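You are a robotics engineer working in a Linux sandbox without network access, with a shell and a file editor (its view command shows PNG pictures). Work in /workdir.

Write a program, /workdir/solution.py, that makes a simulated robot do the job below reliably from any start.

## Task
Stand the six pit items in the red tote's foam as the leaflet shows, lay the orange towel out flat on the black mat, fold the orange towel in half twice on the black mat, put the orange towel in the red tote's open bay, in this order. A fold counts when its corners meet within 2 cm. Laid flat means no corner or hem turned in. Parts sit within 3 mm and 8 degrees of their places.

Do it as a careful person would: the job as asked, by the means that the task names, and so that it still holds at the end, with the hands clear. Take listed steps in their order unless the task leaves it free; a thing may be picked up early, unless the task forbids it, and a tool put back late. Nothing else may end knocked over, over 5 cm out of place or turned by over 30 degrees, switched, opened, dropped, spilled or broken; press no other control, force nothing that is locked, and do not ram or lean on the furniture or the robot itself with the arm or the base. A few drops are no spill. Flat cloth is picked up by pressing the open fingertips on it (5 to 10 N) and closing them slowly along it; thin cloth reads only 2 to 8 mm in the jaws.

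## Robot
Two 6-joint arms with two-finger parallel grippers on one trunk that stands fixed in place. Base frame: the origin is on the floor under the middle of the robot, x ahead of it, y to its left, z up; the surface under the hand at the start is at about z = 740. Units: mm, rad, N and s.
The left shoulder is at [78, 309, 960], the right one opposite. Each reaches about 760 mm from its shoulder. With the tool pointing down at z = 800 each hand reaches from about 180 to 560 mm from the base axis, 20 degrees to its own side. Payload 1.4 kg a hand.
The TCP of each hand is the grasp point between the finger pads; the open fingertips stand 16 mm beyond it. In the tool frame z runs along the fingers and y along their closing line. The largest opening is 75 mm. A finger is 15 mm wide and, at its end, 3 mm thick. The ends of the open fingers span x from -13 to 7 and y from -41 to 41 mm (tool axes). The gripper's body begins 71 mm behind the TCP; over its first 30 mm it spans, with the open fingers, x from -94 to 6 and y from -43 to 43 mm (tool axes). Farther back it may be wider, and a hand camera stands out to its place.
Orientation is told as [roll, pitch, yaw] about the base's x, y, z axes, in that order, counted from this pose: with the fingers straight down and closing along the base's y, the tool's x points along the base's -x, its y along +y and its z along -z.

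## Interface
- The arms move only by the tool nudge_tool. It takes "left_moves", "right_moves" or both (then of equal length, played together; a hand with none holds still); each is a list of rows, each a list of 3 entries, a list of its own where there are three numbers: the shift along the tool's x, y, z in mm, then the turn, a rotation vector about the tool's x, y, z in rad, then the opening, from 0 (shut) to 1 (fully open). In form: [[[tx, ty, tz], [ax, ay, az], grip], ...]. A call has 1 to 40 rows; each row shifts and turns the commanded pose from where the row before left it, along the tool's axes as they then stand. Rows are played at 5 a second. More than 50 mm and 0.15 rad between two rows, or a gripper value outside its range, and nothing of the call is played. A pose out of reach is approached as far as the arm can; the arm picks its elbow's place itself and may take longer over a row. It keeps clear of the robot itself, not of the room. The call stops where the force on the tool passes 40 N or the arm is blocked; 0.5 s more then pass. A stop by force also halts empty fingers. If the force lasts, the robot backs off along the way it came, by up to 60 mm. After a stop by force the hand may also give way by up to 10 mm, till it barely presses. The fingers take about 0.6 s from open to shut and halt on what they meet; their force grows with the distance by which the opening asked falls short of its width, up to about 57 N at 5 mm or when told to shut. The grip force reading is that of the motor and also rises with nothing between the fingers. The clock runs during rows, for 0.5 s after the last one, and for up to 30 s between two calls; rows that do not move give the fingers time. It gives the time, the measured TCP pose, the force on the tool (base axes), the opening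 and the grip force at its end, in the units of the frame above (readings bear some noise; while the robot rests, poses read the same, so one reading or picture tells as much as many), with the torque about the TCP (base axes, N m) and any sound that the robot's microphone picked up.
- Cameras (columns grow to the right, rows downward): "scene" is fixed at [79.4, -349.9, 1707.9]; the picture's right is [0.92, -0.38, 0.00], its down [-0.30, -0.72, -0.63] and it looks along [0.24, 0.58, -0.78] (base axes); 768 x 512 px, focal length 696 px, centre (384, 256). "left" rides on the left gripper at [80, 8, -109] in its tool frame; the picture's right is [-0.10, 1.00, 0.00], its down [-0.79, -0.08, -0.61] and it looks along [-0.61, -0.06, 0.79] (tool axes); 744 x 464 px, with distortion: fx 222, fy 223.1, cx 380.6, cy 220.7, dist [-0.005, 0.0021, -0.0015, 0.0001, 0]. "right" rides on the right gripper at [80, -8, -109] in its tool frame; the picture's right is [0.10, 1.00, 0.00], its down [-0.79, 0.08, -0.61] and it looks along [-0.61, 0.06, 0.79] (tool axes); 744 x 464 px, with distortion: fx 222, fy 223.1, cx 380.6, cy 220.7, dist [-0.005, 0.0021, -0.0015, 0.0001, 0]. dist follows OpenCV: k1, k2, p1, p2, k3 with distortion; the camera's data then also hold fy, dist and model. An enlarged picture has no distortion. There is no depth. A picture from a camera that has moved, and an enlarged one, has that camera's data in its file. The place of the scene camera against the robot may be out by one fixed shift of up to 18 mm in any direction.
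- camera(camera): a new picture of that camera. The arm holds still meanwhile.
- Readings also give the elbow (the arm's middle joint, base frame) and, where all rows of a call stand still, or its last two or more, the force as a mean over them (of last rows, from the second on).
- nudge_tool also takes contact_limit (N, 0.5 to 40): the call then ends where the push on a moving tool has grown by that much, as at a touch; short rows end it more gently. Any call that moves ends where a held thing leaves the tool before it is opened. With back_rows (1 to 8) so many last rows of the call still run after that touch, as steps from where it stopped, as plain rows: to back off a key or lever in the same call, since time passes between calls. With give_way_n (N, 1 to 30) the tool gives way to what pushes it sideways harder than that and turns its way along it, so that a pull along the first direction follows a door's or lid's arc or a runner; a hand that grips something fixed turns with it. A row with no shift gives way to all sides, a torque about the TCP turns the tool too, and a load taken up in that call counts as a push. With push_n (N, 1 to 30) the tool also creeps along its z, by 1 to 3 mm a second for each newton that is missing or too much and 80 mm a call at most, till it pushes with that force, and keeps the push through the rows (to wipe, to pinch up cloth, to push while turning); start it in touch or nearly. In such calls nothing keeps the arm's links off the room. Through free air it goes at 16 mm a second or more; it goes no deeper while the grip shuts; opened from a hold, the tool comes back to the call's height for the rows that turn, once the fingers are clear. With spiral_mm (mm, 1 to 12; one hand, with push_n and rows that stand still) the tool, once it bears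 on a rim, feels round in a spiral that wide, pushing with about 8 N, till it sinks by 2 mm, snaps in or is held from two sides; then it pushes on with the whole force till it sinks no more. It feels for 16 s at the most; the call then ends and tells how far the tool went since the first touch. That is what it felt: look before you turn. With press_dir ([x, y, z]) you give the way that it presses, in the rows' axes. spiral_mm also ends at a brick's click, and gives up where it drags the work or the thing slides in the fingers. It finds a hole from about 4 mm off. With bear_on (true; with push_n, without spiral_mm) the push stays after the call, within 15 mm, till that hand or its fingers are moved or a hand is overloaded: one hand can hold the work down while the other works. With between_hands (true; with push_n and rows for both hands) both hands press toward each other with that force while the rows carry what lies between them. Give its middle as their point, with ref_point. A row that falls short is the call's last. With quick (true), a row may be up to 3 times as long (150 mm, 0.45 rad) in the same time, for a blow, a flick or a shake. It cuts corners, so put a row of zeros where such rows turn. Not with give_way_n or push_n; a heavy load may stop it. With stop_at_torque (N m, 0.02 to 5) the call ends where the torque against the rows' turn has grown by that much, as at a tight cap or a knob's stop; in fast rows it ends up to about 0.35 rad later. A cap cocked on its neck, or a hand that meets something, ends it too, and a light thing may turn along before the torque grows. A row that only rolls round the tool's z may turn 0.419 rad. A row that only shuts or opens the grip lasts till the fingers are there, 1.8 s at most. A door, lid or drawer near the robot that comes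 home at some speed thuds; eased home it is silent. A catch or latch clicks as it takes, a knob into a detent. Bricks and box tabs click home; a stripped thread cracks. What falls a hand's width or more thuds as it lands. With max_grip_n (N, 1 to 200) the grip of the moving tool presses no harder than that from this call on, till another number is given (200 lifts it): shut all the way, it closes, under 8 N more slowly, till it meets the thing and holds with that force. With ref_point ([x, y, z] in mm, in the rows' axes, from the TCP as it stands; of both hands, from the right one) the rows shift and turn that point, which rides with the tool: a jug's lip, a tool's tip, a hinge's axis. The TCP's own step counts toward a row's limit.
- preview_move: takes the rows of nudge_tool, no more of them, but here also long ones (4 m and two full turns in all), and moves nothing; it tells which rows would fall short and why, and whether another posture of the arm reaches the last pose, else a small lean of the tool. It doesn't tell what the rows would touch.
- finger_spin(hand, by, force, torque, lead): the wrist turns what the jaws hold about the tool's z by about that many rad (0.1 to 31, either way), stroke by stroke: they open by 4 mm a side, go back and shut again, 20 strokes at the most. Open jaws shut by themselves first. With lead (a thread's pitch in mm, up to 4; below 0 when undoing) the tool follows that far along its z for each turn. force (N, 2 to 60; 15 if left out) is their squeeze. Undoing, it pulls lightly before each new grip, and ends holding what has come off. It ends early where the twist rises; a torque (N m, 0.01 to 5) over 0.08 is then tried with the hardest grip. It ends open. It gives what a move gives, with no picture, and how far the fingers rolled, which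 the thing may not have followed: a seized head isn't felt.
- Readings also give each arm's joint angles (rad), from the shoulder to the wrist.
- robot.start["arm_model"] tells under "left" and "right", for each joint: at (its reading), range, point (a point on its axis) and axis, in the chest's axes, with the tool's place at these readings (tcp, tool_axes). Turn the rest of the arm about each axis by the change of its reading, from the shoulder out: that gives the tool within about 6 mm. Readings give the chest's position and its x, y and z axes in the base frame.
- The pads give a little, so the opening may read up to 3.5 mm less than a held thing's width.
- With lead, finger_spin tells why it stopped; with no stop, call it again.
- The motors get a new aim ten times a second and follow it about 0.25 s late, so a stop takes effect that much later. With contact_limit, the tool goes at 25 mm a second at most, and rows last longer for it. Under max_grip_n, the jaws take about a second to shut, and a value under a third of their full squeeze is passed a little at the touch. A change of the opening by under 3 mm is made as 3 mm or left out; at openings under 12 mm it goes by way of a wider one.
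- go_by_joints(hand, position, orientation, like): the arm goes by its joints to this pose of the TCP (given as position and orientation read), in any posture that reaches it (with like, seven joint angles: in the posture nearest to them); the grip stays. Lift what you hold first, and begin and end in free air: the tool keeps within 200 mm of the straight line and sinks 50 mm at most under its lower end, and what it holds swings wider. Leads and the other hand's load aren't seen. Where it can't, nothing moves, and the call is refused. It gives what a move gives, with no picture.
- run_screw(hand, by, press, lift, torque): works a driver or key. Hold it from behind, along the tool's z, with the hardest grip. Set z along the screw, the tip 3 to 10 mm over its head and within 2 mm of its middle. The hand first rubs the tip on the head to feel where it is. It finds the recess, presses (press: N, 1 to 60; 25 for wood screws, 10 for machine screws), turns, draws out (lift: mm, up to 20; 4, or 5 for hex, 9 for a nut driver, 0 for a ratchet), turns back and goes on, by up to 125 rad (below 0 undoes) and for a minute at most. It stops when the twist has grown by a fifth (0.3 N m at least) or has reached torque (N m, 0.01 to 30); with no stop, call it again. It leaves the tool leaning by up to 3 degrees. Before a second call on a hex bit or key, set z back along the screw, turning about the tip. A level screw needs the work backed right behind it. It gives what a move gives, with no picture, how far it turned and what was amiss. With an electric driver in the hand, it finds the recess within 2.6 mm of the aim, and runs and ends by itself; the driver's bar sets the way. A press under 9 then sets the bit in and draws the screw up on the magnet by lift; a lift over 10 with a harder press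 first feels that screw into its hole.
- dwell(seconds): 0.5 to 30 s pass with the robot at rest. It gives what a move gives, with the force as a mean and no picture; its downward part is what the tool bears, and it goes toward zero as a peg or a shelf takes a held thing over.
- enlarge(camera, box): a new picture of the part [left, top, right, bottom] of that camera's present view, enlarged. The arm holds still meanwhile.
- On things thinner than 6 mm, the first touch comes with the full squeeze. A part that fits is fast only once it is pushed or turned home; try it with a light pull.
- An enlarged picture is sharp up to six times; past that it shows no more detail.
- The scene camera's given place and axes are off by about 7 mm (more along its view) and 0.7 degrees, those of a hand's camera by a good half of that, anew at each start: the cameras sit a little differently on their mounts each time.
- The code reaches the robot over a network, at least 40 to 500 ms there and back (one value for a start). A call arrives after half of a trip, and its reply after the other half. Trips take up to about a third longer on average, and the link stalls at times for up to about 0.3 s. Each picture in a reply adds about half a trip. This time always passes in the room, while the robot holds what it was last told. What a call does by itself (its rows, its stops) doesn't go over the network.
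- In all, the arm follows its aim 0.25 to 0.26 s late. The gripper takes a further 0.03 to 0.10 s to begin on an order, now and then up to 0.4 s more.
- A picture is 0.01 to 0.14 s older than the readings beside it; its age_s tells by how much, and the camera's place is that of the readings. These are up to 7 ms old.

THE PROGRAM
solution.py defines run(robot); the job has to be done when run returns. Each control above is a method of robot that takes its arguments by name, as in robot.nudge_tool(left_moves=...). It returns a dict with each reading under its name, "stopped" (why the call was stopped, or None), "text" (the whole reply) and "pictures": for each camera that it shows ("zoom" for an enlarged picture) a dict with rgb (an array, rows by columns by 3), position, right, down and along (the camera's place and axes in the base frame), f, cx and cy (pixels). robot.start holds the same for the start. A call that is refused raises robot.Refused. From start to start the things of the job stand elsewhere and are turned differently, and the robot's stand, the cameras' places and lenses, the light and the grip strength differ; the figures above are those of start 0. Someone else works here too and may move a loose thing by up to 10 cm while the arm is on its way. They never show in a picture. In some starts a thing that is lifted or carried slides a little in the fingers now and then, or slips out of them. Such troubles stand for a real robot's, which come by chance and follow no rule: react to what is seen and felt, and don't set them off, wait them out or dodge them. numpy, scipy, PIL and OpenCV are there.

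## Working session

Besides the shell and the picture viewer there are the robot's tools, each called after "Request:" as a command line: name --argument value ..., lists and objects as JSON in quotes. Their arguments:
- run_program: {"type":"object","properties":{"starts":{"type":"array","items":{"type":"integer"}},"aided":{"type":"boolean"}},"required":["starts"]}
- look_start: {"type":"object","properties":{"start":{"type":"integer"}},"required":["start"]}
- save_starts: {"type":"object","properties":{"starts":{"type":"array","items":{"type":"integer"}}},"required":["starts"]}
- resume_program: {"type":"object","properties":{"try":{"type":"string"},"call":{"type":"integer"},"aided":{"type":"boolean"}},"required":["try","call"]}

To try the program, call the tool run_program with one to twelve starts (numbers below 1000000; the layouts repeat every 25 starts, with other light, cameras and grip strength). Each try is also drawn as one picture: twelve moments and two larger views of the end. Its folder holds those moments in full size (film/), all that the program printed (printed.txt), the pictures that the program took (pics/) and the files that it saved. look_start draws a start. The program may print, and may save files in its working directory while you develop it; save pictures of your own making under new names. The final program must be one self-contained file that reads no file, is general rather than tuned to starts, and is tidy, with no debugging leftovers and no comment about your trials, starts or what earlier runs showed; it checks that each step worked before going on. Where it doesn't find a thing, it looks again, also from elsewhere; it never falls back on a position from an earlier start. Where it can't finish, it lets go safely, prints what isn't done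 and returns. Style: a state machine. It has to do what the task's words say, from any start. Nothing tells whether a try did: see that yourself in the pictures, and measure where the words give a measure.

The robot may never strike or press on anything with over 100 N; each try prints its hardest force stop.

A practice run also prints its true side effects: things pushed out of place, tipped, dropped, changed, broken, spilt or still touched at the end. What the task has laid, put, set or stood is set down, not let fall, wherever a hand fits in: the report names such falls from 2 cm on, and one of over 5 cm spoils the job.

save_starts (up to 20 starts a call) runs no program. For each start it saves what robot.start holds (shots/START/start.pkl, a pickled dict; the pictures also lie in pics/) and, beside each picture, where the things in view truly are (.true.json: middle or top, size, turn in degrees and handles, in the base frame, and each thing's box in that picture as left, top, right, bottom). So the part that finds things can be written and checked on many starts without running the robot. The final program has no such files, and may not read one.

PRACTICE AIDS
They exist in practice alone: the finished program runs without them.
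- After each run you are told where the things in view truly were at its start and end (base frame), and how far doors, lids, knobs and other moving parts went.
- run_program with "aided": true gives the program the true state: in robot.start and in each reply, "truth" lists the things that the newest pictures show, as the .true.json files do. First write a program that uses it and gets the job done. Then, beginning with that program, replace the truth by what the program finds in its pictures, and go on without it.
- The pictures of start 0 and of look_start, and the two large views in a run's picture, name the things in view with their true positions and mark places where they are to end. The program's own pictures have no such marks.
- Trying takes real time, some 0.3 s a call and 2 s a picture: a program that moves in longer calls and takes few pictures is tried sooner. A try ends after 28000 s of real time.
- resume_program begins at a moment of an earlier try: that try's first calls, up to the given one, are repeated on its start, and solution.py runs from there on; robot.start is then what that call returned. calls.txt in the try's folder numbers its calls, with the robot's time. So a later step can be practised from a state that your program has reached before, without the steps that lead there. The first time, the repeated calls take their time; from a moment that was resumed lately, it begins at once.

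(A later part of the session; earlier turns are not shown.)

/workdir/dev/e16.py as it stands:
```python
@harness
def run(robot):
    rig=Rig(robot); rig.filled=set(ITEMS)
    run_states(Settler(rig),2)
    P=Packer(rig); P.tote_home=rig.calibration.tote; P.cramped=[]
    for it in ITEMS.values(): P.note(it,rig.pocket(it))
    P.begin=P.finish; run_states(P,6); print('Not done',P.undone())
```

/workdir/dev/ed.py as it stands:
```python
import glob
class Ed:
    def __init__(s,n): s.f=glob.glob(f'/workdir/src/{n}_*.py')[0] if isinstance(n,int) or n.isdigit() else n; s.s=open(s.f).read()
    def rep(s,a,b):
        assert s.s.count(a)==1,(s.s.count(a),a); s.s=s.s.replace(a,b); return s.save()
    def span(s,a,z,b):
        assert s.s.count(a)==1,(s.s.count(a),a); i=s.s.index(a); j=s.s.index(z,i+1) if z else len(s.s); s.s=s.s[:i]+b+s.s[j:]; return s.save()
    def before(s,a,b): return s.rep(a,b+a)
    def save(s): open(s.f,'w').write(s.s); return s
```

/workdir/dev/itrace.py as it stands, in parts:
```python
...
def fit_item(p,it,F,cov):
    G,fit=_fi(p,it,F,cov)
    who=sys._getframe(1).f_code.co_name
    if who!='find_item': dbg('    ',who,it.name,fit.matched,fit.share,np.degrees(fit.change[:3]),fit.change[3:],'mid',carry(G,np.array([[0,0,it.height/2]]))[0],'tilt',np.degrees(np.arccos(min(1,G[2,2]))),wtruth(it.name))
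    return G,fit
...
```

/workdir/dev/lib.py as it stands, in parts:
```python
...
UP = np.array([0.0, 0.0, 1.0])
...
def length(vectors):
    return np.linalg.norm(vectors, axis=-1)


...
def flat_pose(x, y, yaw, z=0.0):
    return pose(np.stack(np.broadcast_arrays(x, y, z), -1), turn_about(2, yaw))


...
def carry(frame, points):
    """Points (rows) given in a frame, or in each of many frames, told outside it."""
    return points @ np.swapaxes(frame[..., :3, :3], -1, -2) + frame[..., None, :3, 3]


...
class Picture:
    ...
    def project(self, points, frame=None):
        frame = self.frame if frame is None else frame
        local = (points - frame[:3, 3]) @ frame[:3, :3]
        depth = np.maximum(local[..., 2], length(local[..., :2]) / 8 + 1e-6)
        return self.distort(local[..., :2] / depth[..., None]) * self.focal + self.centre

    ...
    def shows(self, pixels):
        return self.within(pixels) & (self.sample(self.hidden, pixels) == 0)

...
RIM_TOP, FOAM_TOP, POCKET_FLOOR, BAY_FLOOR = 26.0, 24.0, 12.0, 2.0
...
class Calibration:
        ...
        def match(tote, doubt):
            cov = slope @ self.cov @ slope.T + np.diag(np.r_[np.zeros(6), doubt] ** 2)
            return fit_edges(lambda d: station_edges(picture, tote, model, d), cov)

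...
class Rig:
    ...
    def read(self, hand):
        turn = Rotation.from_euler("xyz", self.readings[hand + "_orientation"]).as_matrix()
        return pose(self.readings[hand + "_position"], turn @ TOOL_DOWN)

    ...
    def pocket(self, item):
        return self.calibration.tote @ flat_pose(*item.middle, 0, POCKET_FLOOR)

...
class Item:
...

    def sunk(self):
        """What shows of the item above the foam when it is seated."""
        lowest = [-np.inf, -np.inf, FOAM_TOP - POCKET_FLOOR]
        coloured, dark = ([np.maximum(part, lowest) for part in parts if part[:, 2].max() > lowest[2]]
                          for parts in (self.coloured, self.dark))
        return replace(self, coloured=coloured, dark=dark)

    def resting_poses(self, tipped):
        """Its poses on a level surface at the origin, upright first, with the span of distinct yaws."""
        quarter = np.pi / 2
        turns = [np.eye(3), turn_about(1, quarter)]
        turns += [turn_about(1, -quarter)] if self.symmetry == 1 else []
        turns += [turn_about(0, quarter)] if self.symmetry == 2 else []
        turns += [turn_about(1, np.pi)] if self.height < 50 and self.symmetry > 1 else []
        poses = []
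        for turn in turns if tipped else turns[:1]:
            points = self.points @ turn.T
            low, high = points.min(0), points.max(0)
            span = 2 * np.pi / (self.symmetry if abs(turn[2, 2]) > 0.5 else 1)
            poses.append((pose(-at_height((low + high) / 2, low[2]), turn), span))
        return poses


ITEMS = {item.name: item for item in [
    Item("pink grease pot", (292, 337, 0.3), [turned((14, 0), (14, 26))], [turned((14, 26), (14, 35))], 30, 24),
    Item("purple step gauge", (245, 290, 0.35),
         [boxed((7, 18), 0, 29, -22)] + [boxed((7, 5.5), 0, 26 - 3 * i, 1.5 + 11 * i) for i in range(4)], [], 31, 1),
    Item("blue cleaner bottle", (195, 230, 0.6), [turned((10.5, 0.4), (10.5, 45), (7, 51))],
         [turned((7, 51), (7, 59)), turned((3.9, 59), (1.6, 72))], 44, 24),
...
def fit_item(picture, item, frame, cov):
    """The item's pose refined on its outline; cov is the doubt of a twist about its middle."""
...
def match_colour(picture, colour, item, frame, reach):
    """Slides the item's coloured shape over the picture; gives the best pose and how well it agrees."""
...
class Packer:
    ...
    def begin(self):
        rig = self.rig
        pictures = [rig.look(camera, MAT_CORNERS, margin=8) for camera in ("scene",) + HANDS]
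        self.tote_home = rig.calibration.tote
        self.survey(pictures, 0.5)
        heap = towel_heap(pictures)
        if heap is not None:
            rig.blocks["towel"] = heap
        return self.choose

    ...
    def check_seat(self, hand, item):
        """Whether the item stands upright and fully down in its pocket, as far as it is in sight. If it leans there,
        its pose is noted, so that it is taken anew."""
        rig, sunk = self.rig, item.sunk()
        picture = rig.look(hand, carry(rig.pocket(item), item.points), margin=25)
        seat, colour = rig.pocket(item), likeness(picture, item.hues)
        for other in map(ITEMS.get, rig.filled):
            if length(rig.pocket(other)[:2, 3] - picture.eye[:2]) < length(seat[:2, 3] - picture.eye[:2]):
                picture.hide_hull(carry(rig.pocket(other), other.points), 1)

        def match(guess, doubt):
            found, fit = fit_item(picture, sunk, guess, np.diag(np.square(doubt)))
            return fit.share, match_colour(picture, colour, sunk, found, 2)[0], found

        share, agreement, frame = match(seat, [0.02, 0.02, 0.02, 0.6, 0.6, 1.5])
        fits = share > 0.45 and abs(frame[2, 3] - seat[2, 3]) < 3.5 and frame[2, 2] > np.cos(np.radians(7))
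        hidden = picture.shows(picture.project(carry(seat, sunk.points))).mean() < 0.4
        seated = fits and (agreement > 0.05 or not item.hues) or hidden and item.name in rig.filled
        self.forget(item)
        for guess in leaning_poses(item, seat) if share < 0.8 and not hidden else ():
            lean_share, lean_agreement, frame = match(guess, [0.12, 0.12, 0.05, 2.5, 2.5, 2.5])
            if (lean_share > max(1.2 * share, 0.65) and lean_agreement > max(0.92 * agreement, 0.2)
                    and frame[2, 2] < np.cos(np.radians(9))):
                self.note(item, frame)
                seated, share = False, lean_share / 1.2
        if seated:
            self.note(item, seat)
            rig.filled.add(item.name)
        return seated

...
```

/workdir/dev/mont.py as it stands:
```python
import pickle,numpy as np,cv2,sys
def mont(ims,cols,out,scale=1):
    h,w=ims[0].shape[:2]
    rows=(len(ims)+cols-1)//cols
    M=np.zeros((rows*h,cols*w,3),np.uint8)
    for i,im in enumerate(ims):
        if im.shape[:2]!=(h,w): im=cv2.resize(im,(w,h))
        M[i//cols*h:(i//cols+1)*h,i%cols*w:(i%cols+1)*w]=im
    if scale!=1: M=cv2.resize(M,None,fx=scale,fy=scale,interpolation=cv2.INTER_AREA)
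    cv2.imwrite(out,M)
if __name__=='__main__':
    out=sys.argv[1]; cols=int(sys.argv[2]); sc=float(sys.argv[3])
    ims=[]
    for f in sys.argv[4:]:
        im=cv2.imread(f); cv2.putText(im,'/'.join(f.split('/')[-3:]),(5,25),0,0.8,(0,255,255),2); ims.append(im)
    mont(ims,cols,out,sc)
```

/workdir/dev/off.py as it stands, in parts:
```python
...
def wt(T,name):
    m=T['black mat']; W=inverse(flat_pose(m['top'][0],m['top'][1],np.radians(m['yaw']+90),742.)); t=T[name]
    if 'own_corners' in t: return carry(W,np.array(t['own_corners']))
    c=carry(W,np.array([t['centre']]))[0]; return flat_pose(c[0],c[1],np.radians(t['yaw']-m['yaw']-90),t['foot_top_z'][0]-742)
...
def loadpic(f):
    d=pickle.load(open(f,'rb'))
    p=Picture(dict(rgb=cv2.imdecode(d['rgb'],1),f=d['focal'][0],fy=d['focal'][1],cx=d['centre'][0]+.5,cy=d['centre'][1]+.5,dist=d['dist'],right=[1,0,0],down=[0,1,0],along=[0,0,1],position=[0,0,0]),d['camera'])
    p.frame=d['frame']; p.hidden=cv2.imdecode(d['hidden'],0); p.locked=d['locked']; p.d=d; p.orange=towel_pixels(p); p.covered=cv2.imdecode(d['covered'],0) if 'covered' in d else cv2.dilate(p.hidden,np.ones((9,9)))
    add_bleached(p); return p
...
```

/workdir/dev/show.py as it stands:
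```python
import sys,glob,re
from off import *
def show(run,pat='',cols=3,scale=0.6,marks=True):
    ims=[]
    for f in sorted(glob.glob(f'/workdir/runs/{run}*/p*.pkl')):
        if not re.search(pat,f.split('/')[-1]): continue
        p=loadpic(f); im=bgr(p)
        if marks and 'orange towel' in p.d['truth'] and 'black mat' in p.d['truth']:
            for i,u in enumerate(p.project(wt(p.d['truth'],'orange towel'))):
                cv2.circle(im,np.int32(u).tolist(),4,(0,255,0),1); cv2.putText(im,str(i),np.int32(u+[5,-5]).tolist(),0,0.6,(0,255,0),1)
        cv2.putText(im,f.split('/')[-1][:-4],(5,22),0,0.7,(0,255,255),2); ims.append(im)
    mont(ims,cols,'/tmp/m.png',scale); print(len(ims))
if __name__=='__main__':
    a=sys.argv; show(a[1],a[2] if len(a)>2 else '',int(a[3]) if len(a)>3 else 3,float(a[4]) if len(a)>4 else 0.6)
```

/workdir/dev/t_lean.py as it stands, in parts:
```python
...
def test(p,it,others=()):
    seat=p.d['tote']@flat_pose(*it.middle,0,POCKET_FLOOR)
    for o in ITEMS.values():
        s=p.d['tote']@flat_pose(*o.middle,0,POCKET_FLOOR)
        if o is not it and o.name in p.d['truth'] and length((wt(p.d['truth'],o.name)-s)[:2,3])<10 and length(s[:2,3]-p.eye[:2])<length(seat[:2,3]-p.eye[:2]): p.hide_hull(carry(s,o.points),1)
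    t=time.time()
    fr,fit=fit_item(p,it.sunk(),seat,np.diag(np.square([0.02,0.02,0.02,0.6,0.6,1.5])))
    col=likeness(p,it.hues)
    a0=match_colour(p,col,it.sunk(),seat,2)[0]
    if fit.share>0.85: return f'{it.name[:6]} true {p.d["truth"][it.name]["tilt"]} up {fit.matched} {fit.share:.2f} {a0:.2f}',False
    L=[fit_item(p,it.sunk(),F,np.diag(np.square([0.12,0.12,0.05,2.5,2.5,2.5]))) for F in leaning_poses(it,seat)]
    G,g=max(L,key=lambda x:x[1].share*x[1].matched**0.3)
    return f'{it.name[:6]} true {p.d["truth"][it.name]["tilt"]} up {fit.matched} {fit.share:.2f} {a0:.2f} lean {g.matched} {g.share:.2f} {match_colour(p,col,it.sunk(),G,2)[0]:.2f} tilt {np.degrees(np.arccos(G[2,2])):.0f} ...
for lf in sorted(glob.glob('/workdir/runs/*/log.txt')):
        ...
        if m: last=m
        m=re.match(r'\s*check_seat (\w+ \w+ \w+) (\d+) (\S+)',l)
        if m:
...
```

```bash
cd /workdir/dev; sed -n 395,456p ../runs/075_start56/log.txt | cut -c1-190
```

```text
STATE pick green battery tin (array([  31.8, -120.9,   17. ]), -3.0, 0) call 215 real 459
  [216] nudge_tool rx1 p[501.8, -86.3, 822.4] F[1.8, 0.1, 0.2] w47.6 g0.0  t=296.9 real=2.1  
  [217] nudge_tool rx3 p[494.7, -87.0, 808.1] F[-0.3, 0.5, 0.4] w47.6 g0.1  t=298.1 real=1.0  
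  [218] nudge_tool rx7 p[501.9, -84.3, 785.8] F[1.7, 1.6, 1.1] w47.6 g0.0 contact_limit=12 t=300.0 real=1.2  
  [219] nudge_tool rx3 p[496.0, -86.3, 770.1] F[-1.4, -0.9, 0.0] w47.6 g0.0  t=301.2 real=0.8  
  [220] nudge_tool rx2 p[496.2, -87.3, 772.5] F[-5.3, -1.9, -0.4] w47.6 g0.1  t=302.1 real=0.7  
  [221] nudge_tool rx3 p[496.7, -87.6, 773.4] F[0.8, 0.1, -0.4] w31.8 g5.8 max_grip_n=35 t=303.4 real=1.1  
  [222] nudge_tool rx1 p[496.4, -87.4, 773.2] F[-4.9, -1.5, 0.6] w31.4 g32.5  t=304.4 real=1.0  
  [223] nudge_tool rx3 p[491.2, -89.4, 783.9] F[0.6, 0.0, -1.6] w31.4 g33.4  t=305.5 real=1.4  
  [224] nudge_tool rx2 p[491.2, -89.7, 796.8] F[-0.5, -1.2, -1.4] w31.4 g33.3  t=306.5 real=1.2  
STATE carry_over green battery tin (array([  29. , -126.6,   39. ]), -3.0, 2) call 224 real 469
  [225] nudge_tool rx23 p[229.1, -178.9, 836.1] F[0.4, 0.5, -1.0] w31.2 g30.4 quick=False t=312.4 real=6.1  
  [226] camera camera=right t=None real=1.2  
     fix right 64 0.60 d [ 0.2  0.1 -0.3] [-0.1  0.7 -0.5] sd [0.5 0.4 0.5] tote [  24.67 -305.33    0.02]
  [227] enlarge camera=right box=[260, 118, 517, 278] t=None real=1.4  ['2.89 times; it has an f, cx and cy of its own']
     fix right 27 1.00 d [0. 0. 0.] [-0.   0.1  0. ] sd [0.5 0.4 0.4] tote [  24.67 -305.34    0.02]
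     refit green battery tin 20 0.43 [ 2.83  0.08 -0.11] [-0.43  0.87 -6.14] mid [ -93.62 -378.57   73.03] tilt 3.72 (array([ -94. , -378.3,   62. ]), 90.0, 15)
     refit green battery tin 30 0.58 [-3.76 -0.5  -0.09] [ -0.94   5.25 -20.15] mid [ -94.13 -374.19   59.02] tilt 2.88 (array([ -94. , -378.3,   62. ]), 90.0, 15)
     refit green battery tin 36 0.68 [5.2 0.  0.4] [ 0.06 -0.27 -2.98] mid [ -94.07 -374.46   56.04] tilt 2.35 (array([ -94. , -378.3,   62. ]), 90.0, 15)
STATE insert green battery tin (array([ -94. , -378.3,   62. ]), 90.0, 15) call 227 real 479
  [228] nudge_tool rx3 p[223.4, -183.2, 832.0] F[0.4, 0.0, 0.9] w31.2 g30.5  t=314.1 real=1.1  
  [229] nudge_tool rx2 p[222.9, -184.8, 830.4] F[-1.4, -1.0, 0.6] w31.2 g30.4  t=315.1 real=0.8  
  [230] nudge_tool rx2 p[221.8, -185.7, 826.4] F[1.2, 0.6, -0.3] w31.2 g30.3  t=316.0 real=0.9  
  [231] camera camera=right t=None real=1.3  
     fix right 50 0.50 d [-0.   0.1  0.1] [-0.2  0.2 -0. ] sd [0.5 0.4 0.4] tote [  24.69 -305.37    0.02]
  [232] enlarge camera=right box=[273, 120, 501, 262] t=None real=1.5  ['3.26 times; it has an f, cx and cy of its own']
     fix right 23 0.96 d [0. 0. 0.] [-0.1  0.1  0.1] sd [0.5 0.4 0.4] tote [  24.69 -305.37    0.02]
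     refit green battery tin 31 0.62 [ 0.45  0.25 -0.16] [-0.22 -3.03  4.6 ] mid [ -95.22 -388.49   51.  ] tilt 0.93 (array([ -95.5, -388.2,   53. ]), 91.0, 13)
     refit green battery tin 36 0.75 [ 4.    0.02 -0.45] [-0.09 -4.28  6.94] mid [ -95.09 -389.74   53.34] tilt 4.42 (array([ -95.5, -388.2,   53. ]), 91.0, 13)
     refit green battery tin 36 0.75 [-0.18  0.02 -0.1 ] [ 0.03  0.05 -0.01] mid [ -95.06 -389.69   53.33] tilt 4.24 (array([ -95.5, -388.2,   53. ]), 91.0, 13)
  [233] nudge_tool rx3 p[224.8, -183.9, 816.8] F[-1.8, -2.0, 0.4] w31.2 g30.2  t=317.7 real=1.1  
  [234] nudge_tool rx2 p[227.9, -181.7, 815.5] F[-1.1, -1.6, 0.3] w31.2 g29.9  t=318.7 real=1.1  
  [235] nudge_tool rx2 p[227.8, -181.1, 815.0] F[-0.5, -1.4, 0.0] w31.2 g30.1  t=319.7 real=0.8  
  [236] nudge_tool rx2 p[227.4, -181.0, 815.2] F[0.0, 0.3, -0.6] w31.2 g30.2  t=320.6 real=0.7  
  [237] nudge_tool rx2 p[227.4, -181.8, 815.7] F[-1.0, 0.2, -1.1] w31.2 g30.4  t=321.6 real=0.7  
  [238] nudge_tool rx9 p[226.4, -182.5, 811.6] F[-0.1, -1.1, -0.3] w31.2 g29.7 contact_limit=8 t=323.5 real=1.6 stopped in row 7 (right hand): the force on the tool changed by as much as was
  [239] nudge_tool rx7 p[226.0, -183.2, 811.8] F[-1.0, -1.4, 1.0] w31.2 g29.9 contact_limit=6 t=324.8 real=1.5 stopped in row 4 (right hand): the force on the tool changed by as much as was 
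  [240] nudge_tool rx2 p[224.4, -184.7, 828.5] F[-0.3, -0.7, -1.1] w31.2 g30.2  t=325.8 real=0.8  
  [241] nudge_tool rx2 p[228.1, -180.3, 826.1] F[-1.6, -2.2, 0.7] w31.2 g30.2  t=326.8 real=0.7  
  [242] nudge_tool rx2 p[229.8, -179.2, 822.2] F[-0.5, 0.7, -0.2] w31.2 g29.6  t=327.7 real=0.8  
  [243] nudge_tool rx2 p[226.3, -181.5, 820.4] F[-0.4, -0.2, 0.7] w31.2 g30.2  t=328.7 real=0.9  
  [244] camera camera=right t=None real=1.3  
     fix right 72 0.62 d [ 0.1 -0.1 -0.1] [ 0.2  0.2 -0.1] sd [0.6 0.5 0.4] tote [  24.89 -305.79    0.01]
  [245] enlarge camera=right box=[273, 118, 505, 263] t=None real=1.3  ['3.20 times; it has an f, cx and cy of its own']
     fix right 23 0.85 d [-0.1 -0.  -0. ] [-0.1 -0.2 -0.1] sd [0.6 0.6 0.4] tote [  24.89 -305.79    0.01]
     refit green battery tin 40 0.78 [3.43 0.43 0.18] [ 0.76  1.62 -3.71] mid [ -93.28 -383.53   44.03] tilt 3.7 (array([ -94., -384.,   47.]), 91.0, 10)
     refit green battery tin 41 0.8 [3.38 0.43 0.23] [ 0.73  1.67 -3.96] mid [ -93.3  -383.48   43.78] tilt 3.65 (array([ -94., -384.,   47.]), 91.0, 10)
     refit green battery tin 40 0.78 [0.02 0.16 0.02] [-0.03 -0.01  0.02] mid [ -93.34 -383.49   43.8 ] tilt 3.68 (array([ -94., -384.,   47.]), 91.0, 10)
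  [246] nudge_tool rx2 p[224.1, -183.0, 816.9] F[-1.4, -1.9, 0.6] w31.2 g30.0  t=330.2 real=1.4  
  [247] nudge_tool rx2 p[226.3, -180.2, 818.7] F[-3.1, -3.6, -0.3] w31.2 g29.7  t=331.3 real=1.0  
  [248] nudge_tool rx9 p[226.2, -181.4, 815.5] F[0.4, -0.1, -0.4] w31.2 g29.5 contact_limit=8 t=333.0 real=1.6 stopped in row 6 (right hand): the force on the tool changed by as much as was 
  [249] nudge_tool rx7 p[228.2, -180.0, 813.4] F[-0.1, 0.9, 0.1] w31.2 g29.8 contact_limit=6 t=334.3 real=1.1 stopped in row 4 (right hand): the force on the tool changed by as much as was a
  [250] nudge_tool rx2 p[228.9, -176.4, 808.8] F[-0.1, -2.9, 9.6] w31.2 g29.9 push_n=8 spiral_mm=4 press_dir=[-0.2643971895207041, -0.000292860290503968, 0.9644138325461756] t=351.7 real=18.
STATE release green battery tin (array([ -92.6, -381.1,   36. ]), 91.0, 15) call 250 real 523
  [251] nudge_tool rx3 p[241.3, -156.0, 788.3] F[0.2, -0.8, -0.1] w44.0 g0.0  t=353.2 real=1.7  
  [252] nudge_tool rx5 p[237.7, -161.4, 832.0] F[1.9, 1.4, -2.9] w44.0 g0.1  t=354.8 real=0.9  
  [253] camera camera=right t=None real=1.4  
     fix right 110 0.72 d [-0.1 -0.  -0. ] [ 0.  -0.3 -0.4] sd [0.6 0.6 0.4] tote [  25.42 -306.11    0.01]
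  [254] enlarge camera=right box=[270, 84, 491, 222] t=None real=1.7  ['3.36 times; it has an f, cx and cy of its own']
     fix right 34 1.00 d [-0.  0. -0.] [-0.  -0.   0.1] sd [0.6 0.6 0.4] tote [  25.42 -306.16    0.01]
     check_seat green battery tin 60 0.76 [-0.07 -0.51  1.04] [-0.64  0.35  1.31] mid [ -94.48 -384.93   30.31] tilt 0.52 (array([ -94.8, -381.8,   36. ]), 91.0, 14)
STATE choose green battery tin (array([ -94.8, -381.8,   36. ]), 91.0, 14) call 254 real 529
```

Request:
resume_program --try "075_start56" --call 280 --aided true

```text
start 56: the program ran to its end; ended at 525 s after 88 calls; force stops 0; side effects: none; picture: runs/076_start56/film.png
truly, at the start (base frame, mm): yellow oil bottle middle [468.0, -137.0, 781.0], turned 44.0 degrees; blue cleaner bottle middle [479.0, -77.0, 778.0], turned -105.0 degrees; clear wheel tube middle [402.0, -82.0, 766.0], turned -17.0 degrees; green battery tin middle [443.0, -27.0, 759.0], turned -45.0 degrees; purple step gauge middle [341.0, -36.0, 756.0], turned 45.0 degrees; pink grease pot middle [556.0, -104.0, 759.0], turned -19.0 degrees; orange towel middle [626.0, 98.0, 767.0], its own corners [[593.0, 181.0, 745.0], [589.0, 35.0, 745.0], [568.0, 129.0, 765.0], [761.0, 102.0, 750.0]], 22% lying open; black mat top [562.0, 18.0, 742.0], turned -135.0 degrees; red tote's open bay top [312.0, -284.0, 744.0], turned -135.0 degrees; red tote middle [279.0, -251.0, 754.0], turned -135.0 degrees; pit kit leaflet middle [575.0, -389.0, 873.0], turned -131.0 degrees; shipping label middle [144.0, -504.0, 815.0], turned -135.0 degrees
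truly, at the end (base frame, mm): yellow oil bottle middle [342.0, -66.0, 795.0], turned 175.0 degrees; blue cleaner bottle middle [305.0, -100.0, 792.0], turned -94.0 degrees; clear wheel tube middle [264.0, -135.0, 779.0], turned -36.0 degrees; green battery tin middle [216.0, -177.0, 777.0], turned 43.0 degrees; purple step gauge middle [328.0, -136.0, 770.0], turned -138.0 degrees; pink grease pot middle [255.0, -192.0, 778.0], turned 169.0 degrees; orange towel middle [626.0, 98.0, 767.0], its own corners [[593.0, 181.0, 745.0], [589.0, 35.0, 745.0], [568.0, 129.0, 765.0], [761.0, 102.0, 750.0]], 22% lying open; black mat top [562.0, 18.0, 742.0], turned -135.0 degrees; red tote's open bay top [384.0, -251.0, 745.0], turned -138.0 degrees; red tote middle [353.0, -216.0, 755.0], turned -138.0 degrees; pit kit leaflet middle [575.0, -389.0, 873.0], turned -131.0 degrees; shipping label middle [144.0, -504.0, 815.0], turned -135.0 degrees; label feeder middle [171.0, -531.0, 777.0], turned -135.0 degrees
Setback: the fingers did not close on the pink grease pot.
Setback: the fingers did not close on the pink grease pot.
Setback: the fingers did not close on the pink grease pot.
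Setback: the pink grease pot is not where it was seen.
Setback: no grasp takes the pink grease pot to its pocket.
Setback: no grasp takes the pink grease pot to its pocket.
Not done ['stand the pink grease pot in the foam', 'stand the purple step gauge in the foam', 'stand the blue cleaner bottle in the foam', 'stand the 
real 178 s
```

```bash
cd /workdir/dev; ./T 076 190 | grep -v "^ match" | head -90; python3 show.py 076_start56 'p0(0[6-9]|1|2)' 4 0.45
```

```text
== /workdir/runs/076_start56/log.txt
STATE begin call 0 real 0
STATE look_at_fingers call 3 real 7
STATE finish call 5 real 11
STATE choose call 14 real 31
STATE search pink grease pot (array([ -51.6,-372.6, 34 ]),162.0,49) call 14 real 31
 find pink grease pot 0.44 [ -46.64 -423.63 37.99] [-1 0 -0] (array([ -51.6,-372.6, 34 ]),162.0,49)
 find pink grease pot 0.38 [ -46.09 -425.1 37.99] [-1 0 -0] (array([ -51.6,-372.6, 34 ]),162.0,49)
STATE choose pink grease pot (array([ -51.6,-372.6, 34 ]),162.0,49) call 18 real 41
STATE search blue cleaner bottle (array([ -95.5,-265.2, 50 ]),-44.0,1) call 18 real 41
 find blue cleaner bottle 0.44 [ -93.47 -328.8 59.58] [0 0 1] (array([ -95.5,-265.2, 50 ]),-44.0,1)
 find blue cleaner bottle 0.49 [ -95.49 -324.78 59.57] [0 0 1] (array([ -95.5,-265.2, 50 ]),-44.0,1)
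STATE choose blue cleaner bottle (array([ -95.5,-265.2, 50 ]),-44.0,1) call 22 real 47
STATE search yellow oil bottle (array([ -96.2,-215 , 53 ]),224.0,1) call 22 real 47
 find yellow oil bottle 0.57 [ -91.51 -279.88 62.55] [0 0 1] (array([ -96.2,-215 , 53 ]),224.0,1)
 find yellow oil bottle 0.52 [ -92.01 -280.18 62.52] [0 0 1] (array([ -96.2,-215 , 53 ]),224.0,1)
STATE choose yellow oil bottle (array([ -96.2,-215 , 53 ]),224.0,1) call 26 real 56
PLAN pink grease pot right lean -37.58 52.5 w 28 False [ -63.54 -423.79 38.02] [-1 0 -0] -> [-105 -120 0] [-0 0 1] 2.91
STATE hover pink grease pot (array([ -51.6,-372.6, 34 ]),162.0,49) call 26 real 59
 find pink grease pot 0.42 [ -45.54 -430.67 37.93] [-1 -0 -0] (array([ -51.6,-372.6, 34 ]),162.0,49)
STATE choose pink grease pot (array([ -51.6,-372.6, 34 ]),162.0,49) call 29 real 69
PLAN pink grease pot right lean -37.57 52.5 w 28 False [ -62.85 -428.1 37.95] [-1 -0 -0] -> [ 75 -200 0] [-0 0 1] 2.04
STATE hover pink grease pot (array([ -51.6,-372.6, 34 ]),162.0,49) call 29 real 71
 find pink grease pot 0.41 [ -47.2 -431.84 37.94] [-1 -0 -0] (array([ -51.6,-372.6, 34 ]),162.0,49)
STATE pick pink grease pot (array([ -51.6,-372.6, 34 ]),162.0,49) call 32 real 79
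Setback: the fingers did not close on the pink grease pot.
STATE recover pink grease pot (array([ -52.3,-371.9, 34 ]),165.0,51) call 41 real 86
STATE choose pink grease pot (array([ -53.7,-370.5, 34 ]),165.0,52) call 43 real 88
PLAN pink grease pot right lean -45.1 45.0 w 28 True [ -64.7 -431.83 37.97] [-1 -0 -0] -> [ -53.72 -426.01 12 ] [0 0 1] 1.66
STATE hover pink grease pot (array([ -53.7,-370.5, 34 ]),165.0,52) call 43 real 90
 find pink grease pot 0.37 [ -45.42 -432.59 37.97] [-1 -0 -0] (array([ -53.7,-370.5, 34 ]),165.0,52)
STATE pick pink grease pot (array([ -53.7,-370.5, 34 ]),165.0,52) call 46 real 95
Setback: the fingers did not close on the pink grease pot.
STATE recover pink grease pot (array([ -58.7,-365.6, 38 ]),215.0,87) call 53 real 102
STATE choose pink grease pot (array([ -62.2,-364.9, 35 ]),-113.0,109) call 55 real 104
PLAN pink grease pot right lean -43.16 45.0 w 28 True [ -62.83 -430.81 37.99] [-1 -0 -0] -> [ -53.9 -425.88 12 ] [ 0 -0 1] 3.06
STATE hover pink grease pot (array([ -62.2,-364.9, 35 ]),-113.0,109) call 55 real 107
 find pink grease pot 0.55 [ -58.06 -425.4 37.9 ] [-1 0 -0] (array([ -62.2,-364.9, 35 ]),-113.0,109)
STATE choose pink grease pot (array([ -62.2,-364.9, 35 ]),-113.0,109) call 58 real 114
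PLAN pink grease pot right lean -45.03 45.0 w 28 True [ -75.03 -421.12 37.9 ] [-1 0 -0] -> [ -53.9 -425.88 12 ] [0 0 1] 2.03
STATE hover pink grease pot (array([ -62.2,-364.9, 35 ]),-113.0,109) call 58 real 116
 find pink grease pot 0.58 [ -58.11 -425.55 37.91] [-1 0 -0] (array([ -62.2,-364.9, 35 ]),-113.0,109)
STATE pick pink grease pot (array([ -62.2,-364.9, 35 ]),-113.0,109) call 61 real 123
Setback: the fingers did not close on the pink grease pot.
STATE recover pink grease pot (array([ -64.3,-362.7, 36 ]),216.0,119) call 71 real 136
STATE choose pink grease pot (array([ -68.6,-365.6, 36 ]),214.0,119) call 74 real 139
PLAN pink grease pot right lean -37.53 52.5 w 28 True [ -74.75 -420.15 37.92] [-1 0 -0] -> [ -53.9 -425.88 12 ] [-0 0 1] 2.78
STATE hover pink grease pot (array([ -68.6,-365.6, 36 ]),214.0,119) call 74 real 141
 find pink grease pot 0.49 [ -62.87 -428.7 37.91] [-1 0 -0] (array([ -68.6,-365.6, 36 ]),214.0,119)
STATE choose pink grease pot (array([ -68.6,-365.6, 36 ]),214.0,119) call 77 real 148
PLAN pink grease pot right lean 45.04 -45.0 w 28 True [ -77.63 -419.31 37.92] [-1 0 -0] -> [ -53.9 -425.88 12 ] [ 0 -0 1] 2.08
STATE hover pink grease pot (array([ -68.6,-365.6, 36 ]),214.0,119) call 77 real 150
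 find pink grease pot 0.38 [-154.77 -382.16 13.84] [-1 0 -0] (array([ -68.6,-365.6, 36 ]),214.0,119)
Setback: the pink grease pot is not where it was seen.
STATE recover pink grease pot (array([ -68.6,-365.6, 36 ]),214.0,119) call 80 real 160
STATE choose pink grease pot (array([ -68.6,-365.6, 36 ]),214.0,119) call 81 real 161
STATE search pink grease pot (array([ -68.6,-365.6, 36 ]),214.0,119) call 81 real 161
 find pink grease pot 0.55 [ -75.42 -419.59 38 ] [-1 0 0] (array([ -68.6,-365.6, 36 ]),214.0,119)
 find pink grease pot 0.56 [ -75.43 -419.84 38 ] [-1 0 0] (array([ -68.6,-365.6, 36 ]),214.0,119)
STATE choose pink grease pot (array([ -68.6,-365.6, 36 ]),214.0,119) call 88 real 174
Setback: no grasp takes the pink grease pot to its pocket.
STATE recover pink grease pot (array([ -68.6,-365.6, 36 ]),214.0,119) call 88 real 176
STATE choose pink grease pot (array([ -68.6,-365.6, 36 ]),214.0,119) call 88 real 176
Setback: no grasp takes the pink grease pot to its pocket.
Not done ['stand the pink grease pot in the foam','stand the purple step gauge in the foam','stand the blue cleaner bottle in the foam','stand the yellow oil bottle in the foam','stand the c
18
```

View /tmp/m.png

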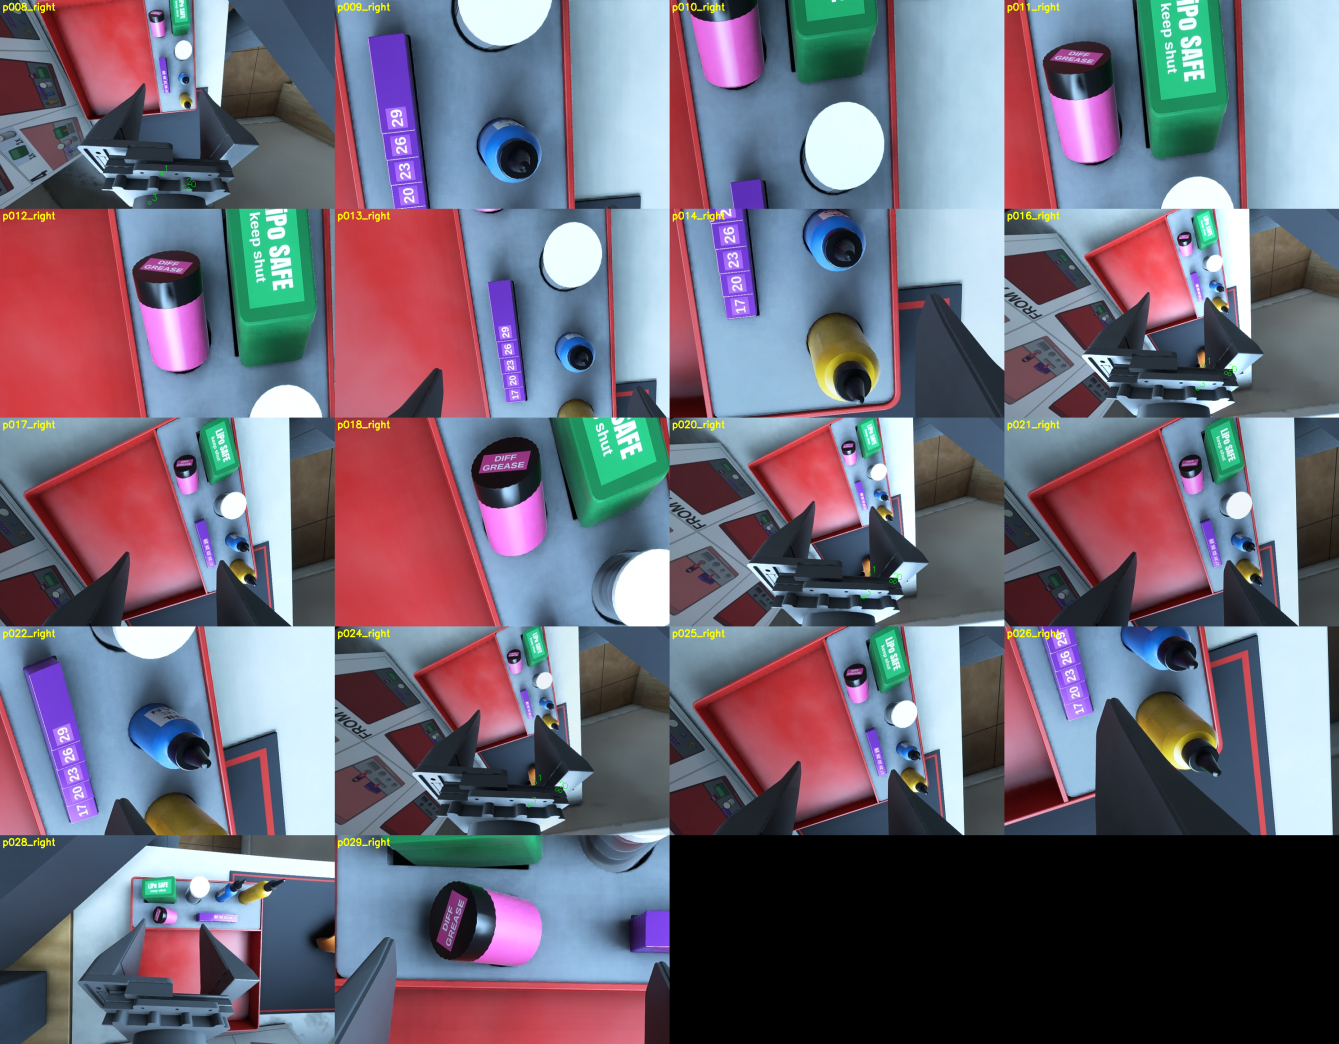

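```bash
cd /workdir/dev; sed -i 's/^    rig=Rig(robot); rig.filled=set(ITEMS)/    TOTE_BESIDE_MAT[:]=25,-306\n    rig=Rig(robot); rig.filled=set(ITEMS)/' e16.py; sed -i "s/if who!='find_item':/if who not in('find_item','match') or who=='match' and cov[0,0]<0.001:/" full.py itrace.py; python3 build.py ttrace.py itrace.py e16.py
```

```text
(no output)
```

Request:
resume_program --try "075_start56" --call 280 --aided true

```text
start 56: the program ran to its end; ended at 464 s after 51 calls; force stops 0; side effects: none; picture: runs/077_start56/film.png
truly, at the start (base frame, mm): yellow oil bottle middle [468.0, -137.0, 781.0], turned 44.0 degrees; blue cleaner bottle middle [479.0, -77.0, 778.0], turned -105.0 degrees; clear wheel tube middle [402.0, -82.0, 766.0], turned -17.0 degrees; green battery tin middle [443.0, -27.0, 759.0], turned -45.0 degrees; purple step gauge middle [341.0, -36.0, 756.0], turned 45.0 degrees; pink grease pot middle [556.0, -104.0, 759.0], turned -19.0 degrees; orange towel middle [626.0, 98.0, 767.0], its own corners [[593.0, 181.0, 745.0], [589.0, 35.0, 745.0], [568.0, 129.0, 765.0], [761.0, 102.0, 750.0]], 22% lying open; black mat top [562.0, 18.0, 742.0], turned -135.0 degrees; red tote's open bay top [312.0, -284.0, 744.0], turned -135.0 degrees; red tote middle [279.0, -251.0, 754.0], turned -135.0 degrees; pit kit leaflet middle [575.0, -389.0, 873.0], turned -131.0 degrees; shipping label middle [144.0, -504.0, 815.0], turned -135.0 degrees
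truly, at the end (base frame, mm): yellow oil bottle middle [342.0, -66.0, 795.0], turned 179.0 degrees; blue cleaner bottle middle [307.0, -102.0, 792.0], turned -89.0 degrees; clear wheel tube middle [269.0, -141.0, 779.0], turned -31.0 degrees; green battery tin middle [225.0, -185.0, 778.0], turned 46.0 degrees; purple step gauge middle [332.0, -137.0, 770.0], turned -134.0 degrees; pink grease pot middle [262.0, -209.0, 776.0], turned 117.0 degrees; orange towel middle [626.0, 98.0, 767.0], its own corners [[593.0, 181.0, 745.0], [589.0, 35.0, 745.0], [568.0, 129.0, 765.0], [761.0, 102.0, 750.0]], 22% lying open; black mat top [562.0, 18.0, 742.0], turned -135.0 degrees; red tote's open bay top [397.0, -248.0, 745.0], turned -134.0 degrees; red tote middle [364.0, -216.0, 755.0], turned -134.0 degrees; shipping label middle [144.0, -504.0, 815.0], turned -135.0 degrees; label feeder middle [171.0, -531.0, 777.0], turned -135.0 degrees; pit kit leaflet middle [575.0, -389.0, 873.0], turned -131.0 degrees; white shell box middle [-25.0, -513.0, 774.0], turned -45.0 degrees
Setback: the pink grease pot is not where it was seen.
Setback: the pink grease pot is not where it was seen.
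Setback: the pink grease pot is not where it was seen.
Setback: the pink grease pot is not where it was seen.
Setback: the pink grease pot is not where it was seen.
Setback: the pink grease pot is not where it was seen.
Not done ['stand the pink grease pot in the foam', 'stand the green battery tin in the foam']
real 106 s
```

```bash
cd /workdir/dev; ./T 077 190 | head -90
```

```text
== /workdir/runs/077_start56/log.txt
STATE begin call 0 real 0
STATE look_at_fingers call 3 real 6
STATE finish call 5 real 10
 match blue cleaner bottle 53 0.9 [-1.18 -0.39 -0.06] [-0.21 -0.2 0.15] mid [ -94.03 -265.48 48.15] tilt 1.24 (array([ -95.5,-265.2, 50 ]),-44.0,1)
 match clear wheel tube 47 1.0 [ 0.08 -0.53 0.14] [-0.54 -0.08 0.83] mid [ -93.91 -319.35 36.83] tilt 0.54 (array([ -94.8,-319.6, 37 ]),14.0,1)
 match green battery tin 43 0.52 [ 0.77 -0.37 2.58] [-1.33 -0.01 0.21] mid [ -94.14 -385.27 29.21] tilt 0.85 (array([ -94.8,-381.8, 36 ]),91.0,14)
 match pink grease pot 22 0.3 [-0.78 -0.58 0.03] [-1.08 0.32 -1.49] mid [ -52.04 -366.57 28.01] tilt 0.97 (array([ -51.6,-372.6, 34 ]),162.0,49)
 match purple step gauge 67 0.92 [-0.62 1.19 -0.06] [-0.03 -0.36 -0.18] mid [ -51.8 -272.28 26.32] tilt 1.34 (array([ -53 ,-272.2, 28 ]),-89.0,1)
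 match yellow oil bottle 59 0.82 [-1.95 -0.26 0.08] [-0.04 0.15 -0.11] mid [ -94.3 -215.06 50.89] tilt 1.97 (array([ -96.2,-215 , 53 ]),224.0,1)
STATE choose call 14 real 25
PLAN pink grease pot right lean 6.99 -30.0 w 28 True [ -50.78 -359.31 23.77] [0 0.74 0.67] -> [ -50.96 -366.85 12 ] [ 0 -0 1] 2.03
STATE hover pink grease pot (array([ -51.6,-372.6, 34 ]),162.0,49) call 14 real 27
 match pink grease pot 9 0.15 [-0.92 0.44 0.03] [0.64 0.89 4.3 ] mid [ -50.44 -365.91 33.8 ] tilt 1.02 (array([ -51.6,-372.6, 34 ]),162.0,49)
Setback: the pink grease pot is not where it was seen.
STATE recover pink grease pot (array([ -51.6,-372.6, 34 ]),162.0,49) call 17 real 34
STATE choose pink grease pot (array([ -51.6,-372.6, 34 ]),162.0,49) call 18 real 35
STATE search pink grease pot (array([ -51.6,-372.6, 34 ]),162.0,49) call 18 real 35
 match pink grease pot 15 0.36 [-0.86 0.89 -0.14] [0.84 0.82 0.29] mid [ -50.23 -365.96 29.79] tilt 1.24 (array([ -51.6,-372.6, 34 ]),162.0,49)
STATE choose pink grease pot (array([ -51.6,-372.6, 34 ]),162.0,49) call 21 real 39
PLAN pink grease pot right lean 7.37 -30.0 w 28 True [ -50.47 -359.62 23.5 ] [0.01 0.74 0.67] -> [ -51.08 -366.78 12 ] [ 0 -0 1] 2.69
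STATE hover pink grease pot (array([ -51.6,-372.6, 34 ]),162.0,49) call 21 real 42
 match pink grease pot 7 0.12 [ 0.4 -0.64 -0.03] [-1.32 -0.4 -1.73] mid [ -52.59 -367.25 27.77] tilt 0.75 (array([ -51.6,-372.6, 34 ]),162.0,49)
Setback: the pink grease pot is not where it was seen.
STATE recover pink grease pot (array([ -51.6,-372.6, 34 ]),162.0,49) call 24 real 49
STATE choose pink grease pot (array([ -51.6,-372.6, 34 ]),162.0,49) call 25 real 50
STATE search pink grease pot (array([ -51.6,-372.6, 34 ]),162.0,49) call 25 real 50
 match pink grease pot 15 0.36 [-1.06 0.41 -0.01] [ 0.4 1 -1.43] mid [ -50.87 -365.83 28.07] tilt 1.14 (array([ -51.6,-372.6, 34 ]),162.0,49)
STATE choose pink grease pot (array([ -51.6,-372.6, 34 ]),162.0,49) call 28 real 55
PLAN pink grease pot right lean 7.83 -30.0 w 28 True [ -50.69 -359.62 23.61] [0.02 0.74 0.67] -> [ -51.27 -366.84 12 ] [ 0 -0 1] 2.59
STATE hover pink grease pot (array([ -51.6,-372.6, 34 ]),162.0,49) call 28 real 57
 match pink grease pot 7 0.11 [ 0.01 -0.55 -0.05] [-1.39 0.02 -0.65] mid [ -52.66 -366.81 28.85] tilt 0.55 (array([ -51.6,-372.6, 34 ]),162.0,49)
Setback: the pink grease pot is not where it was seen.
STATE recover pink grease pot (array([ -51.6,-372.6, 34 ]),162.0,49) call 31 real 64
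STATE choose pink grease pot (array([ -51.6,-372.6, 34 ]),162.0,49) call 32 real 65
STATE search pink grease pot (array([ -51.6,-372.6, 34 ]),162.0,49) call 32 real 65
 match pink grease pot 15 0.35 [-0.56 0.98 0.01] [ 0.94 0.54 -0.23] mid [ -50.67 -365.97 29.27] tilt 1.13 (array([ -51.6,-372.6, 34 ]),162.0,49)
STATE choose pink grease pot (array([ -51.6,-372.6, 34 ]),162.0,49) call 35 real 70
PLAN pink grease pot right lean 7.47 -30.0 w 28 True [ -51.12 -359.47 24.37] [0 0.75 0.66] -> [ -51.61 -366.51 12 ] [ 0 -0 1] 2.67
STATE hover pink grease pot (array([ -51.6,-372.6, 34 ]),162.0,49) call 35 real 73
 match pink grease pot 9 0.15 [ 0.58 -0.32 -0.07] [-1.16 -0.42 -1.67] mid [ -52.93 -366.97 27.83] tilt 0.66 (array([ -51.6,-372.6, 34 ]),162.0,49)
Setback: the pink grease pot is not where it was seen.
STATE recover pink grease pot (array([ -51.6,-372.6, 34 ]),162.0,49) call 38 real 79
STATE choose pink grease pot (array([ -51.6,-372.6, 34 ]),162.0,49) call 39 real 80
STATE search pink grease pot (array([ -51.6,-372.6, 34 ]),162.0,49) call 39 real 80
 match pink grease pot 15 0.36 [-0.82 0.29 0.05] [ 0.29 0.78 -0.54] mid [ -51.48 -365.77 28.96] tilt 0.87 (array([ -51.6,-372.6, 34 ]),162.0,49)
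STATE choose pink grease pot (array([ -51.6,-372.6, 34 ]),162.0,49) call 42 real 84
PLAN pink grease pot right lean 1.19 -37.5 w 28 True [ -51.26 -359.36 24.26] [0.01 0.75 0.66] -> [ -51.77 -366.54 12 ] [-0 -0 1] 2.22
STATE hover pink grease pot (array([ -51.6,-372.6, 34 ]),162.0,49) call 42 real 86
 match pink grease pot 16 0.26 [-0.17 0.44 0.03] [0.02 0.88 3.39] mid [ -51.75 -365.67 32.89] tilt 0.47 (array([ -51.6,-372.6, 34 ]),162.0,49)
Setback: the pink grease pot is not where it was seen.
STATE recover pink grease pot (array([ -51.6,-372.6, 34 ]),162.0,49) call 45 real 92
STATE choose pink grease pot (array([ -51.6,-372.6, 34 ]),162.0,49) call 45 real 92
STATE search pink grease pot (array([ -51.6,-372.6, 34 ]),162.0,49) call 45 real 92
 match pink grease pot 15 0.36 [-0.82 0.74 -0.1 ] [ 0.71 0.77 -0.19] mid [ -51.06 -365.78 29.31] tilt 1.1 (array([ -51.6,-372.6, 34 ]),162.0,49)
STATE choose pink grease pot (array([ -51.6,-372.6, 34 ]),162.0,49) call 48 real 97
PLAN pink grease pot right lean 1.32 -37.5 w 28 True [ -51.2 -359.51 23.25] [0.02 0.75 0.67] -> [ -51.77 -366.55 12 ] [-0 -0 1] 2.35
STATE hover pink grease pot (array([ -51.6,-372.6, 34 ]),162.0,49) call 48 real 100
 match pink grease pot 15 0.25 [ 0.06 -0.58 0.05] [-0.15 0.72 4.32] mid [ -51.91 -365.83 33.82] tilt 0.59 (array([ -51.6,-372.6, 34 ]),162.0,49)
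Setback: the pink grease pot is not where it was seen.
Not done ['stand the pink grease pot in the foam','stand the green battery tin in the foam']
```

```bash
cd /workdir/dev; cat > e_.py <<'EOF'
from ed import Ed
e=Ed(35)
e.span("    def sunk(self):","    def resting_poses",'''    def sunk(self, frame):
        """What shows of the item above the foam when it has this pose in its pocket."""
        def depths(part):
            return np.maximum(FOAM_TOP - carry(frame, part)[:, 2:], 0) / frame[2, 2]

        coloured, dark = ([part + depths(part) * UP for part in parts if not depths(part).all()]
                          for parts in (self.coloured, self.dark))
        return replace(self, coloured=coloured, dark=dark)

''')
e=Ed(40)
e.rep("        rig, sunk = self.rig, item.sunk()\n","        rig = self.rig\n")
e.rep('''fit_item(picture, sunk, guess, np.diag(np.square(doubt)))
            return fit.share, match_colour(picture, colour, sunk, found, 2)[0], found''','''fit_item(picture, item.sunk(guess), guess, np.diag(np.square(doubt)))
            return fit.share, match_colour(picture, colour, item.sunk(guess), found, 2)[0], found''')
e.rep("carry(seat, sunk.points)","carry(seat, item.sunk(seat).points)")
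EOF
python3 e_.py; python3 build.py; python3 - <<'EOF'
s=open('t_lean.py').read()
s=s.replace("it.sunk(),seat","it.sunk(seat),seat").replace("it.sunk(),F","it.sunk(F),F").replace("it.sunk(),G","it.sunk(G),G").replace(r"\s*check_seat (",r"\s*(?:check_seat|match) (")
open('t_lean.py','w').write(s)
EOF
python3 t_lean.py 077; python3 t_lean.py 075 | awk '$0~/lean/{ if($(NF-1)>8 && $(NF-4)>0.55) print}'
```

```text
077_start56 11 green  true 14 up 43 0.52 0.81 lean 80 0.92 0.87 tilt 13 t0.8
077_start56 12 pink g true 49 up 22 0.30 0.18 lean 76 0.84 0.72 tilt 48 t0.9
077_start56 14 yellow true 1 up 59 0.82 0.54 lean 54 0.75 0.55 tilt 1 t0.7
077_start56 17 pink g true 49 up 9 0.15 0.38 lean 45 1.00 0.00 tilt 46 t0.6
077_start56 21 pink g true 49 up 15 0.36 0.00 lean 67 0.89 0.79 tilt 47 t0.6
077_start56 24 pink g true 49 up 7 0.12 0.37 lean 46 0.96 0.00 tilt 36 t0.6
077_start56 28 pink g true 49 up 15 0.36 0.00 lean 64 0.85 0.67 tilt 47 t0.6
077_start56 31 pink g true 49 up 7 0.11 0.36 lean 45 0.98 0.00 tilt 46 t0.6
077_start56 35 pink g true 49 up 15 0.35 0.00 lean 53 0.70 0.77 tilt 47 t0.7
077_start56 38 pink g true 49 up 9 0.15 0.37 lean 43 0.98 0.00 tilt 47 t0.7
077_start56 42 pink g true 49 up 15 0.36 0.00 lean 66 0.90 0.75 tilt 47 t0.6
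077_start56 45 pink g true 49 up 16 0.26 0.37 lean 33 0.70 0.08 tilt 41 t0.6
077_start56 48 pink g true 49 up 15 0.36 0.00 lean 63 0.86 0.78 tilt 47 t0.6
077_start56 51 pink g true 49 up 15 0.25 0.40 lean 35 0.74 0.07 tilt 41 t0.7
077_start56 17
075_start50 233 yellow true 0 up 31 0.84 0.36 lean 30 0.86 0.27 tilt 10 t1.4
075_start51 229 green  true 0 up 73 0.76 0.90 lean 68 0.69 0.85 tilt 22 t1.0
075_start56 179 blue c true 1 up 55 0.80 0.61 lean 37 0.56 0.44 tilt 10 t0.7
075_start56 254 green  true 14 up 60 0.76 0.89 lean 75 0.94 0.91 tilt 16 t0.9
075_start56 286 green  true 14 up 39 0.59 0.66 lean 68 0.92 0.57 tilt 27 t0.6
075_start56 287 pink g true 49 up 20 0.27 0.15 lean 86 0.88 0.51 tilt 48 t0.9
075_start56 292 pink g true 49 up 17 0.39 0.00 lean 63 0.83 0.68 tilt 47 t0.7
075_start56 329 pink g true 49 up 10 0.24 0.00 lean 66 0.88 0.61 tilt 47 t0.7
075_start56 369 green  true 14 up 64 0.63 0.84 lean 95 0.90 0.92 tilt 12 t0.8
075_start62 235 green  true 0 up 84 0.85 0.89 lean 72 0.64 0.56 tilt 25 t1.5
075_start63 261 green  true 1 up 54 0.69 0.91 lean 84 0.80 0.86 tilt 10 t1.0
075_start64 200 green  true 0 up 58 0.78 0.90 lean 62 0.78 0.61 tilt 28 t0.7
075_start65 239 blue c true 17 up 29 0.44 0.32 lean 69 0.91 0.46 tilt 20 t0.8
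075_start65 247 blue c true 17 up 32 0.51 0.26 lean 54 0.78 0.36 tilt 18 t0.8
075_start65 250 blue c true 17 up 26 0.38 0.31 lean 62 0.84 0.46 tilt 18 t0.9
075_start65 252 green  true 0 up 86 0.83 0.88 lean 82 0.71 0.60 tilt 17 t1.2
075_start65 258 blue c true 17 up 42 0.58 0.34 lean 59 0.79 0.39 tilt 20 t0.9
075_start65 261 blue c true 17 up 28 0.42 0.32 lean 50 0.69 0.41 tilt 18 t0.7
075_start65 269 blue c true 17 up 28 0.43 0.28 lean 57 0.83 0.37 tilt 20 t0.8
075_start65 306 blue c true 17 up 27 0.42 0.28 lean 57 0.81 0.35 tilt 18 t0.7
075_start70 192 green  true 0 up 69 0.81 0.91 lean 65 0.72 0.62 tilt 18 t0.7
```

```bash
cd /workdir/dev; cat > t_lean2.py <<'EOF'
from off import *
import re
exec(open('t_lean.py').read().split('for lf in')[0])
for lf in sorted(glob.glob('/workdir/runs/075*/log.txt')):
    run=lf.split('/')[3]
    last=None
    for l in open(lf):
        m=re.match(r'\s*\[(\d+)\] enlarge camera=(\w+)',l)
        if m: last=m
        m=re.match(r'\s*(?:check_seat|match) (\w+ \w+ \w+) (\d+) (\S+)',l)
        if m:
            for it in ITEMS.values():
                p=loadpic(f'/workdir/runs/{run}/p{int(last[1]):03d}_{last[2]}.pkl')
                seat=p.d['tote']@flat_pose(*it.middle,0,POCKET_FLOOR)
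                if it.name in p.d['truth'] and length((wt(p.d['truth'],it.name)-seat)[:3,3])>60 and p.shows(p.project(carry(seat,it.sunk(seat).points))).mean()>0.8:
                    s,low=test(p,it)
                    if not low or float(s.split()[-5])>0.55: print(run,last[1],s)
EOF
python3 t_lean2.py
```

```text
075_start56 149 yellow true 0 up 17 0.21 0.00 lean 14 0.67 0.00 tilt 35 t0.8
075_start65 69 yellow true 0 up 12 0.16 0.00 lean 15 0.56 0.00 tilt 29 t0.6
```

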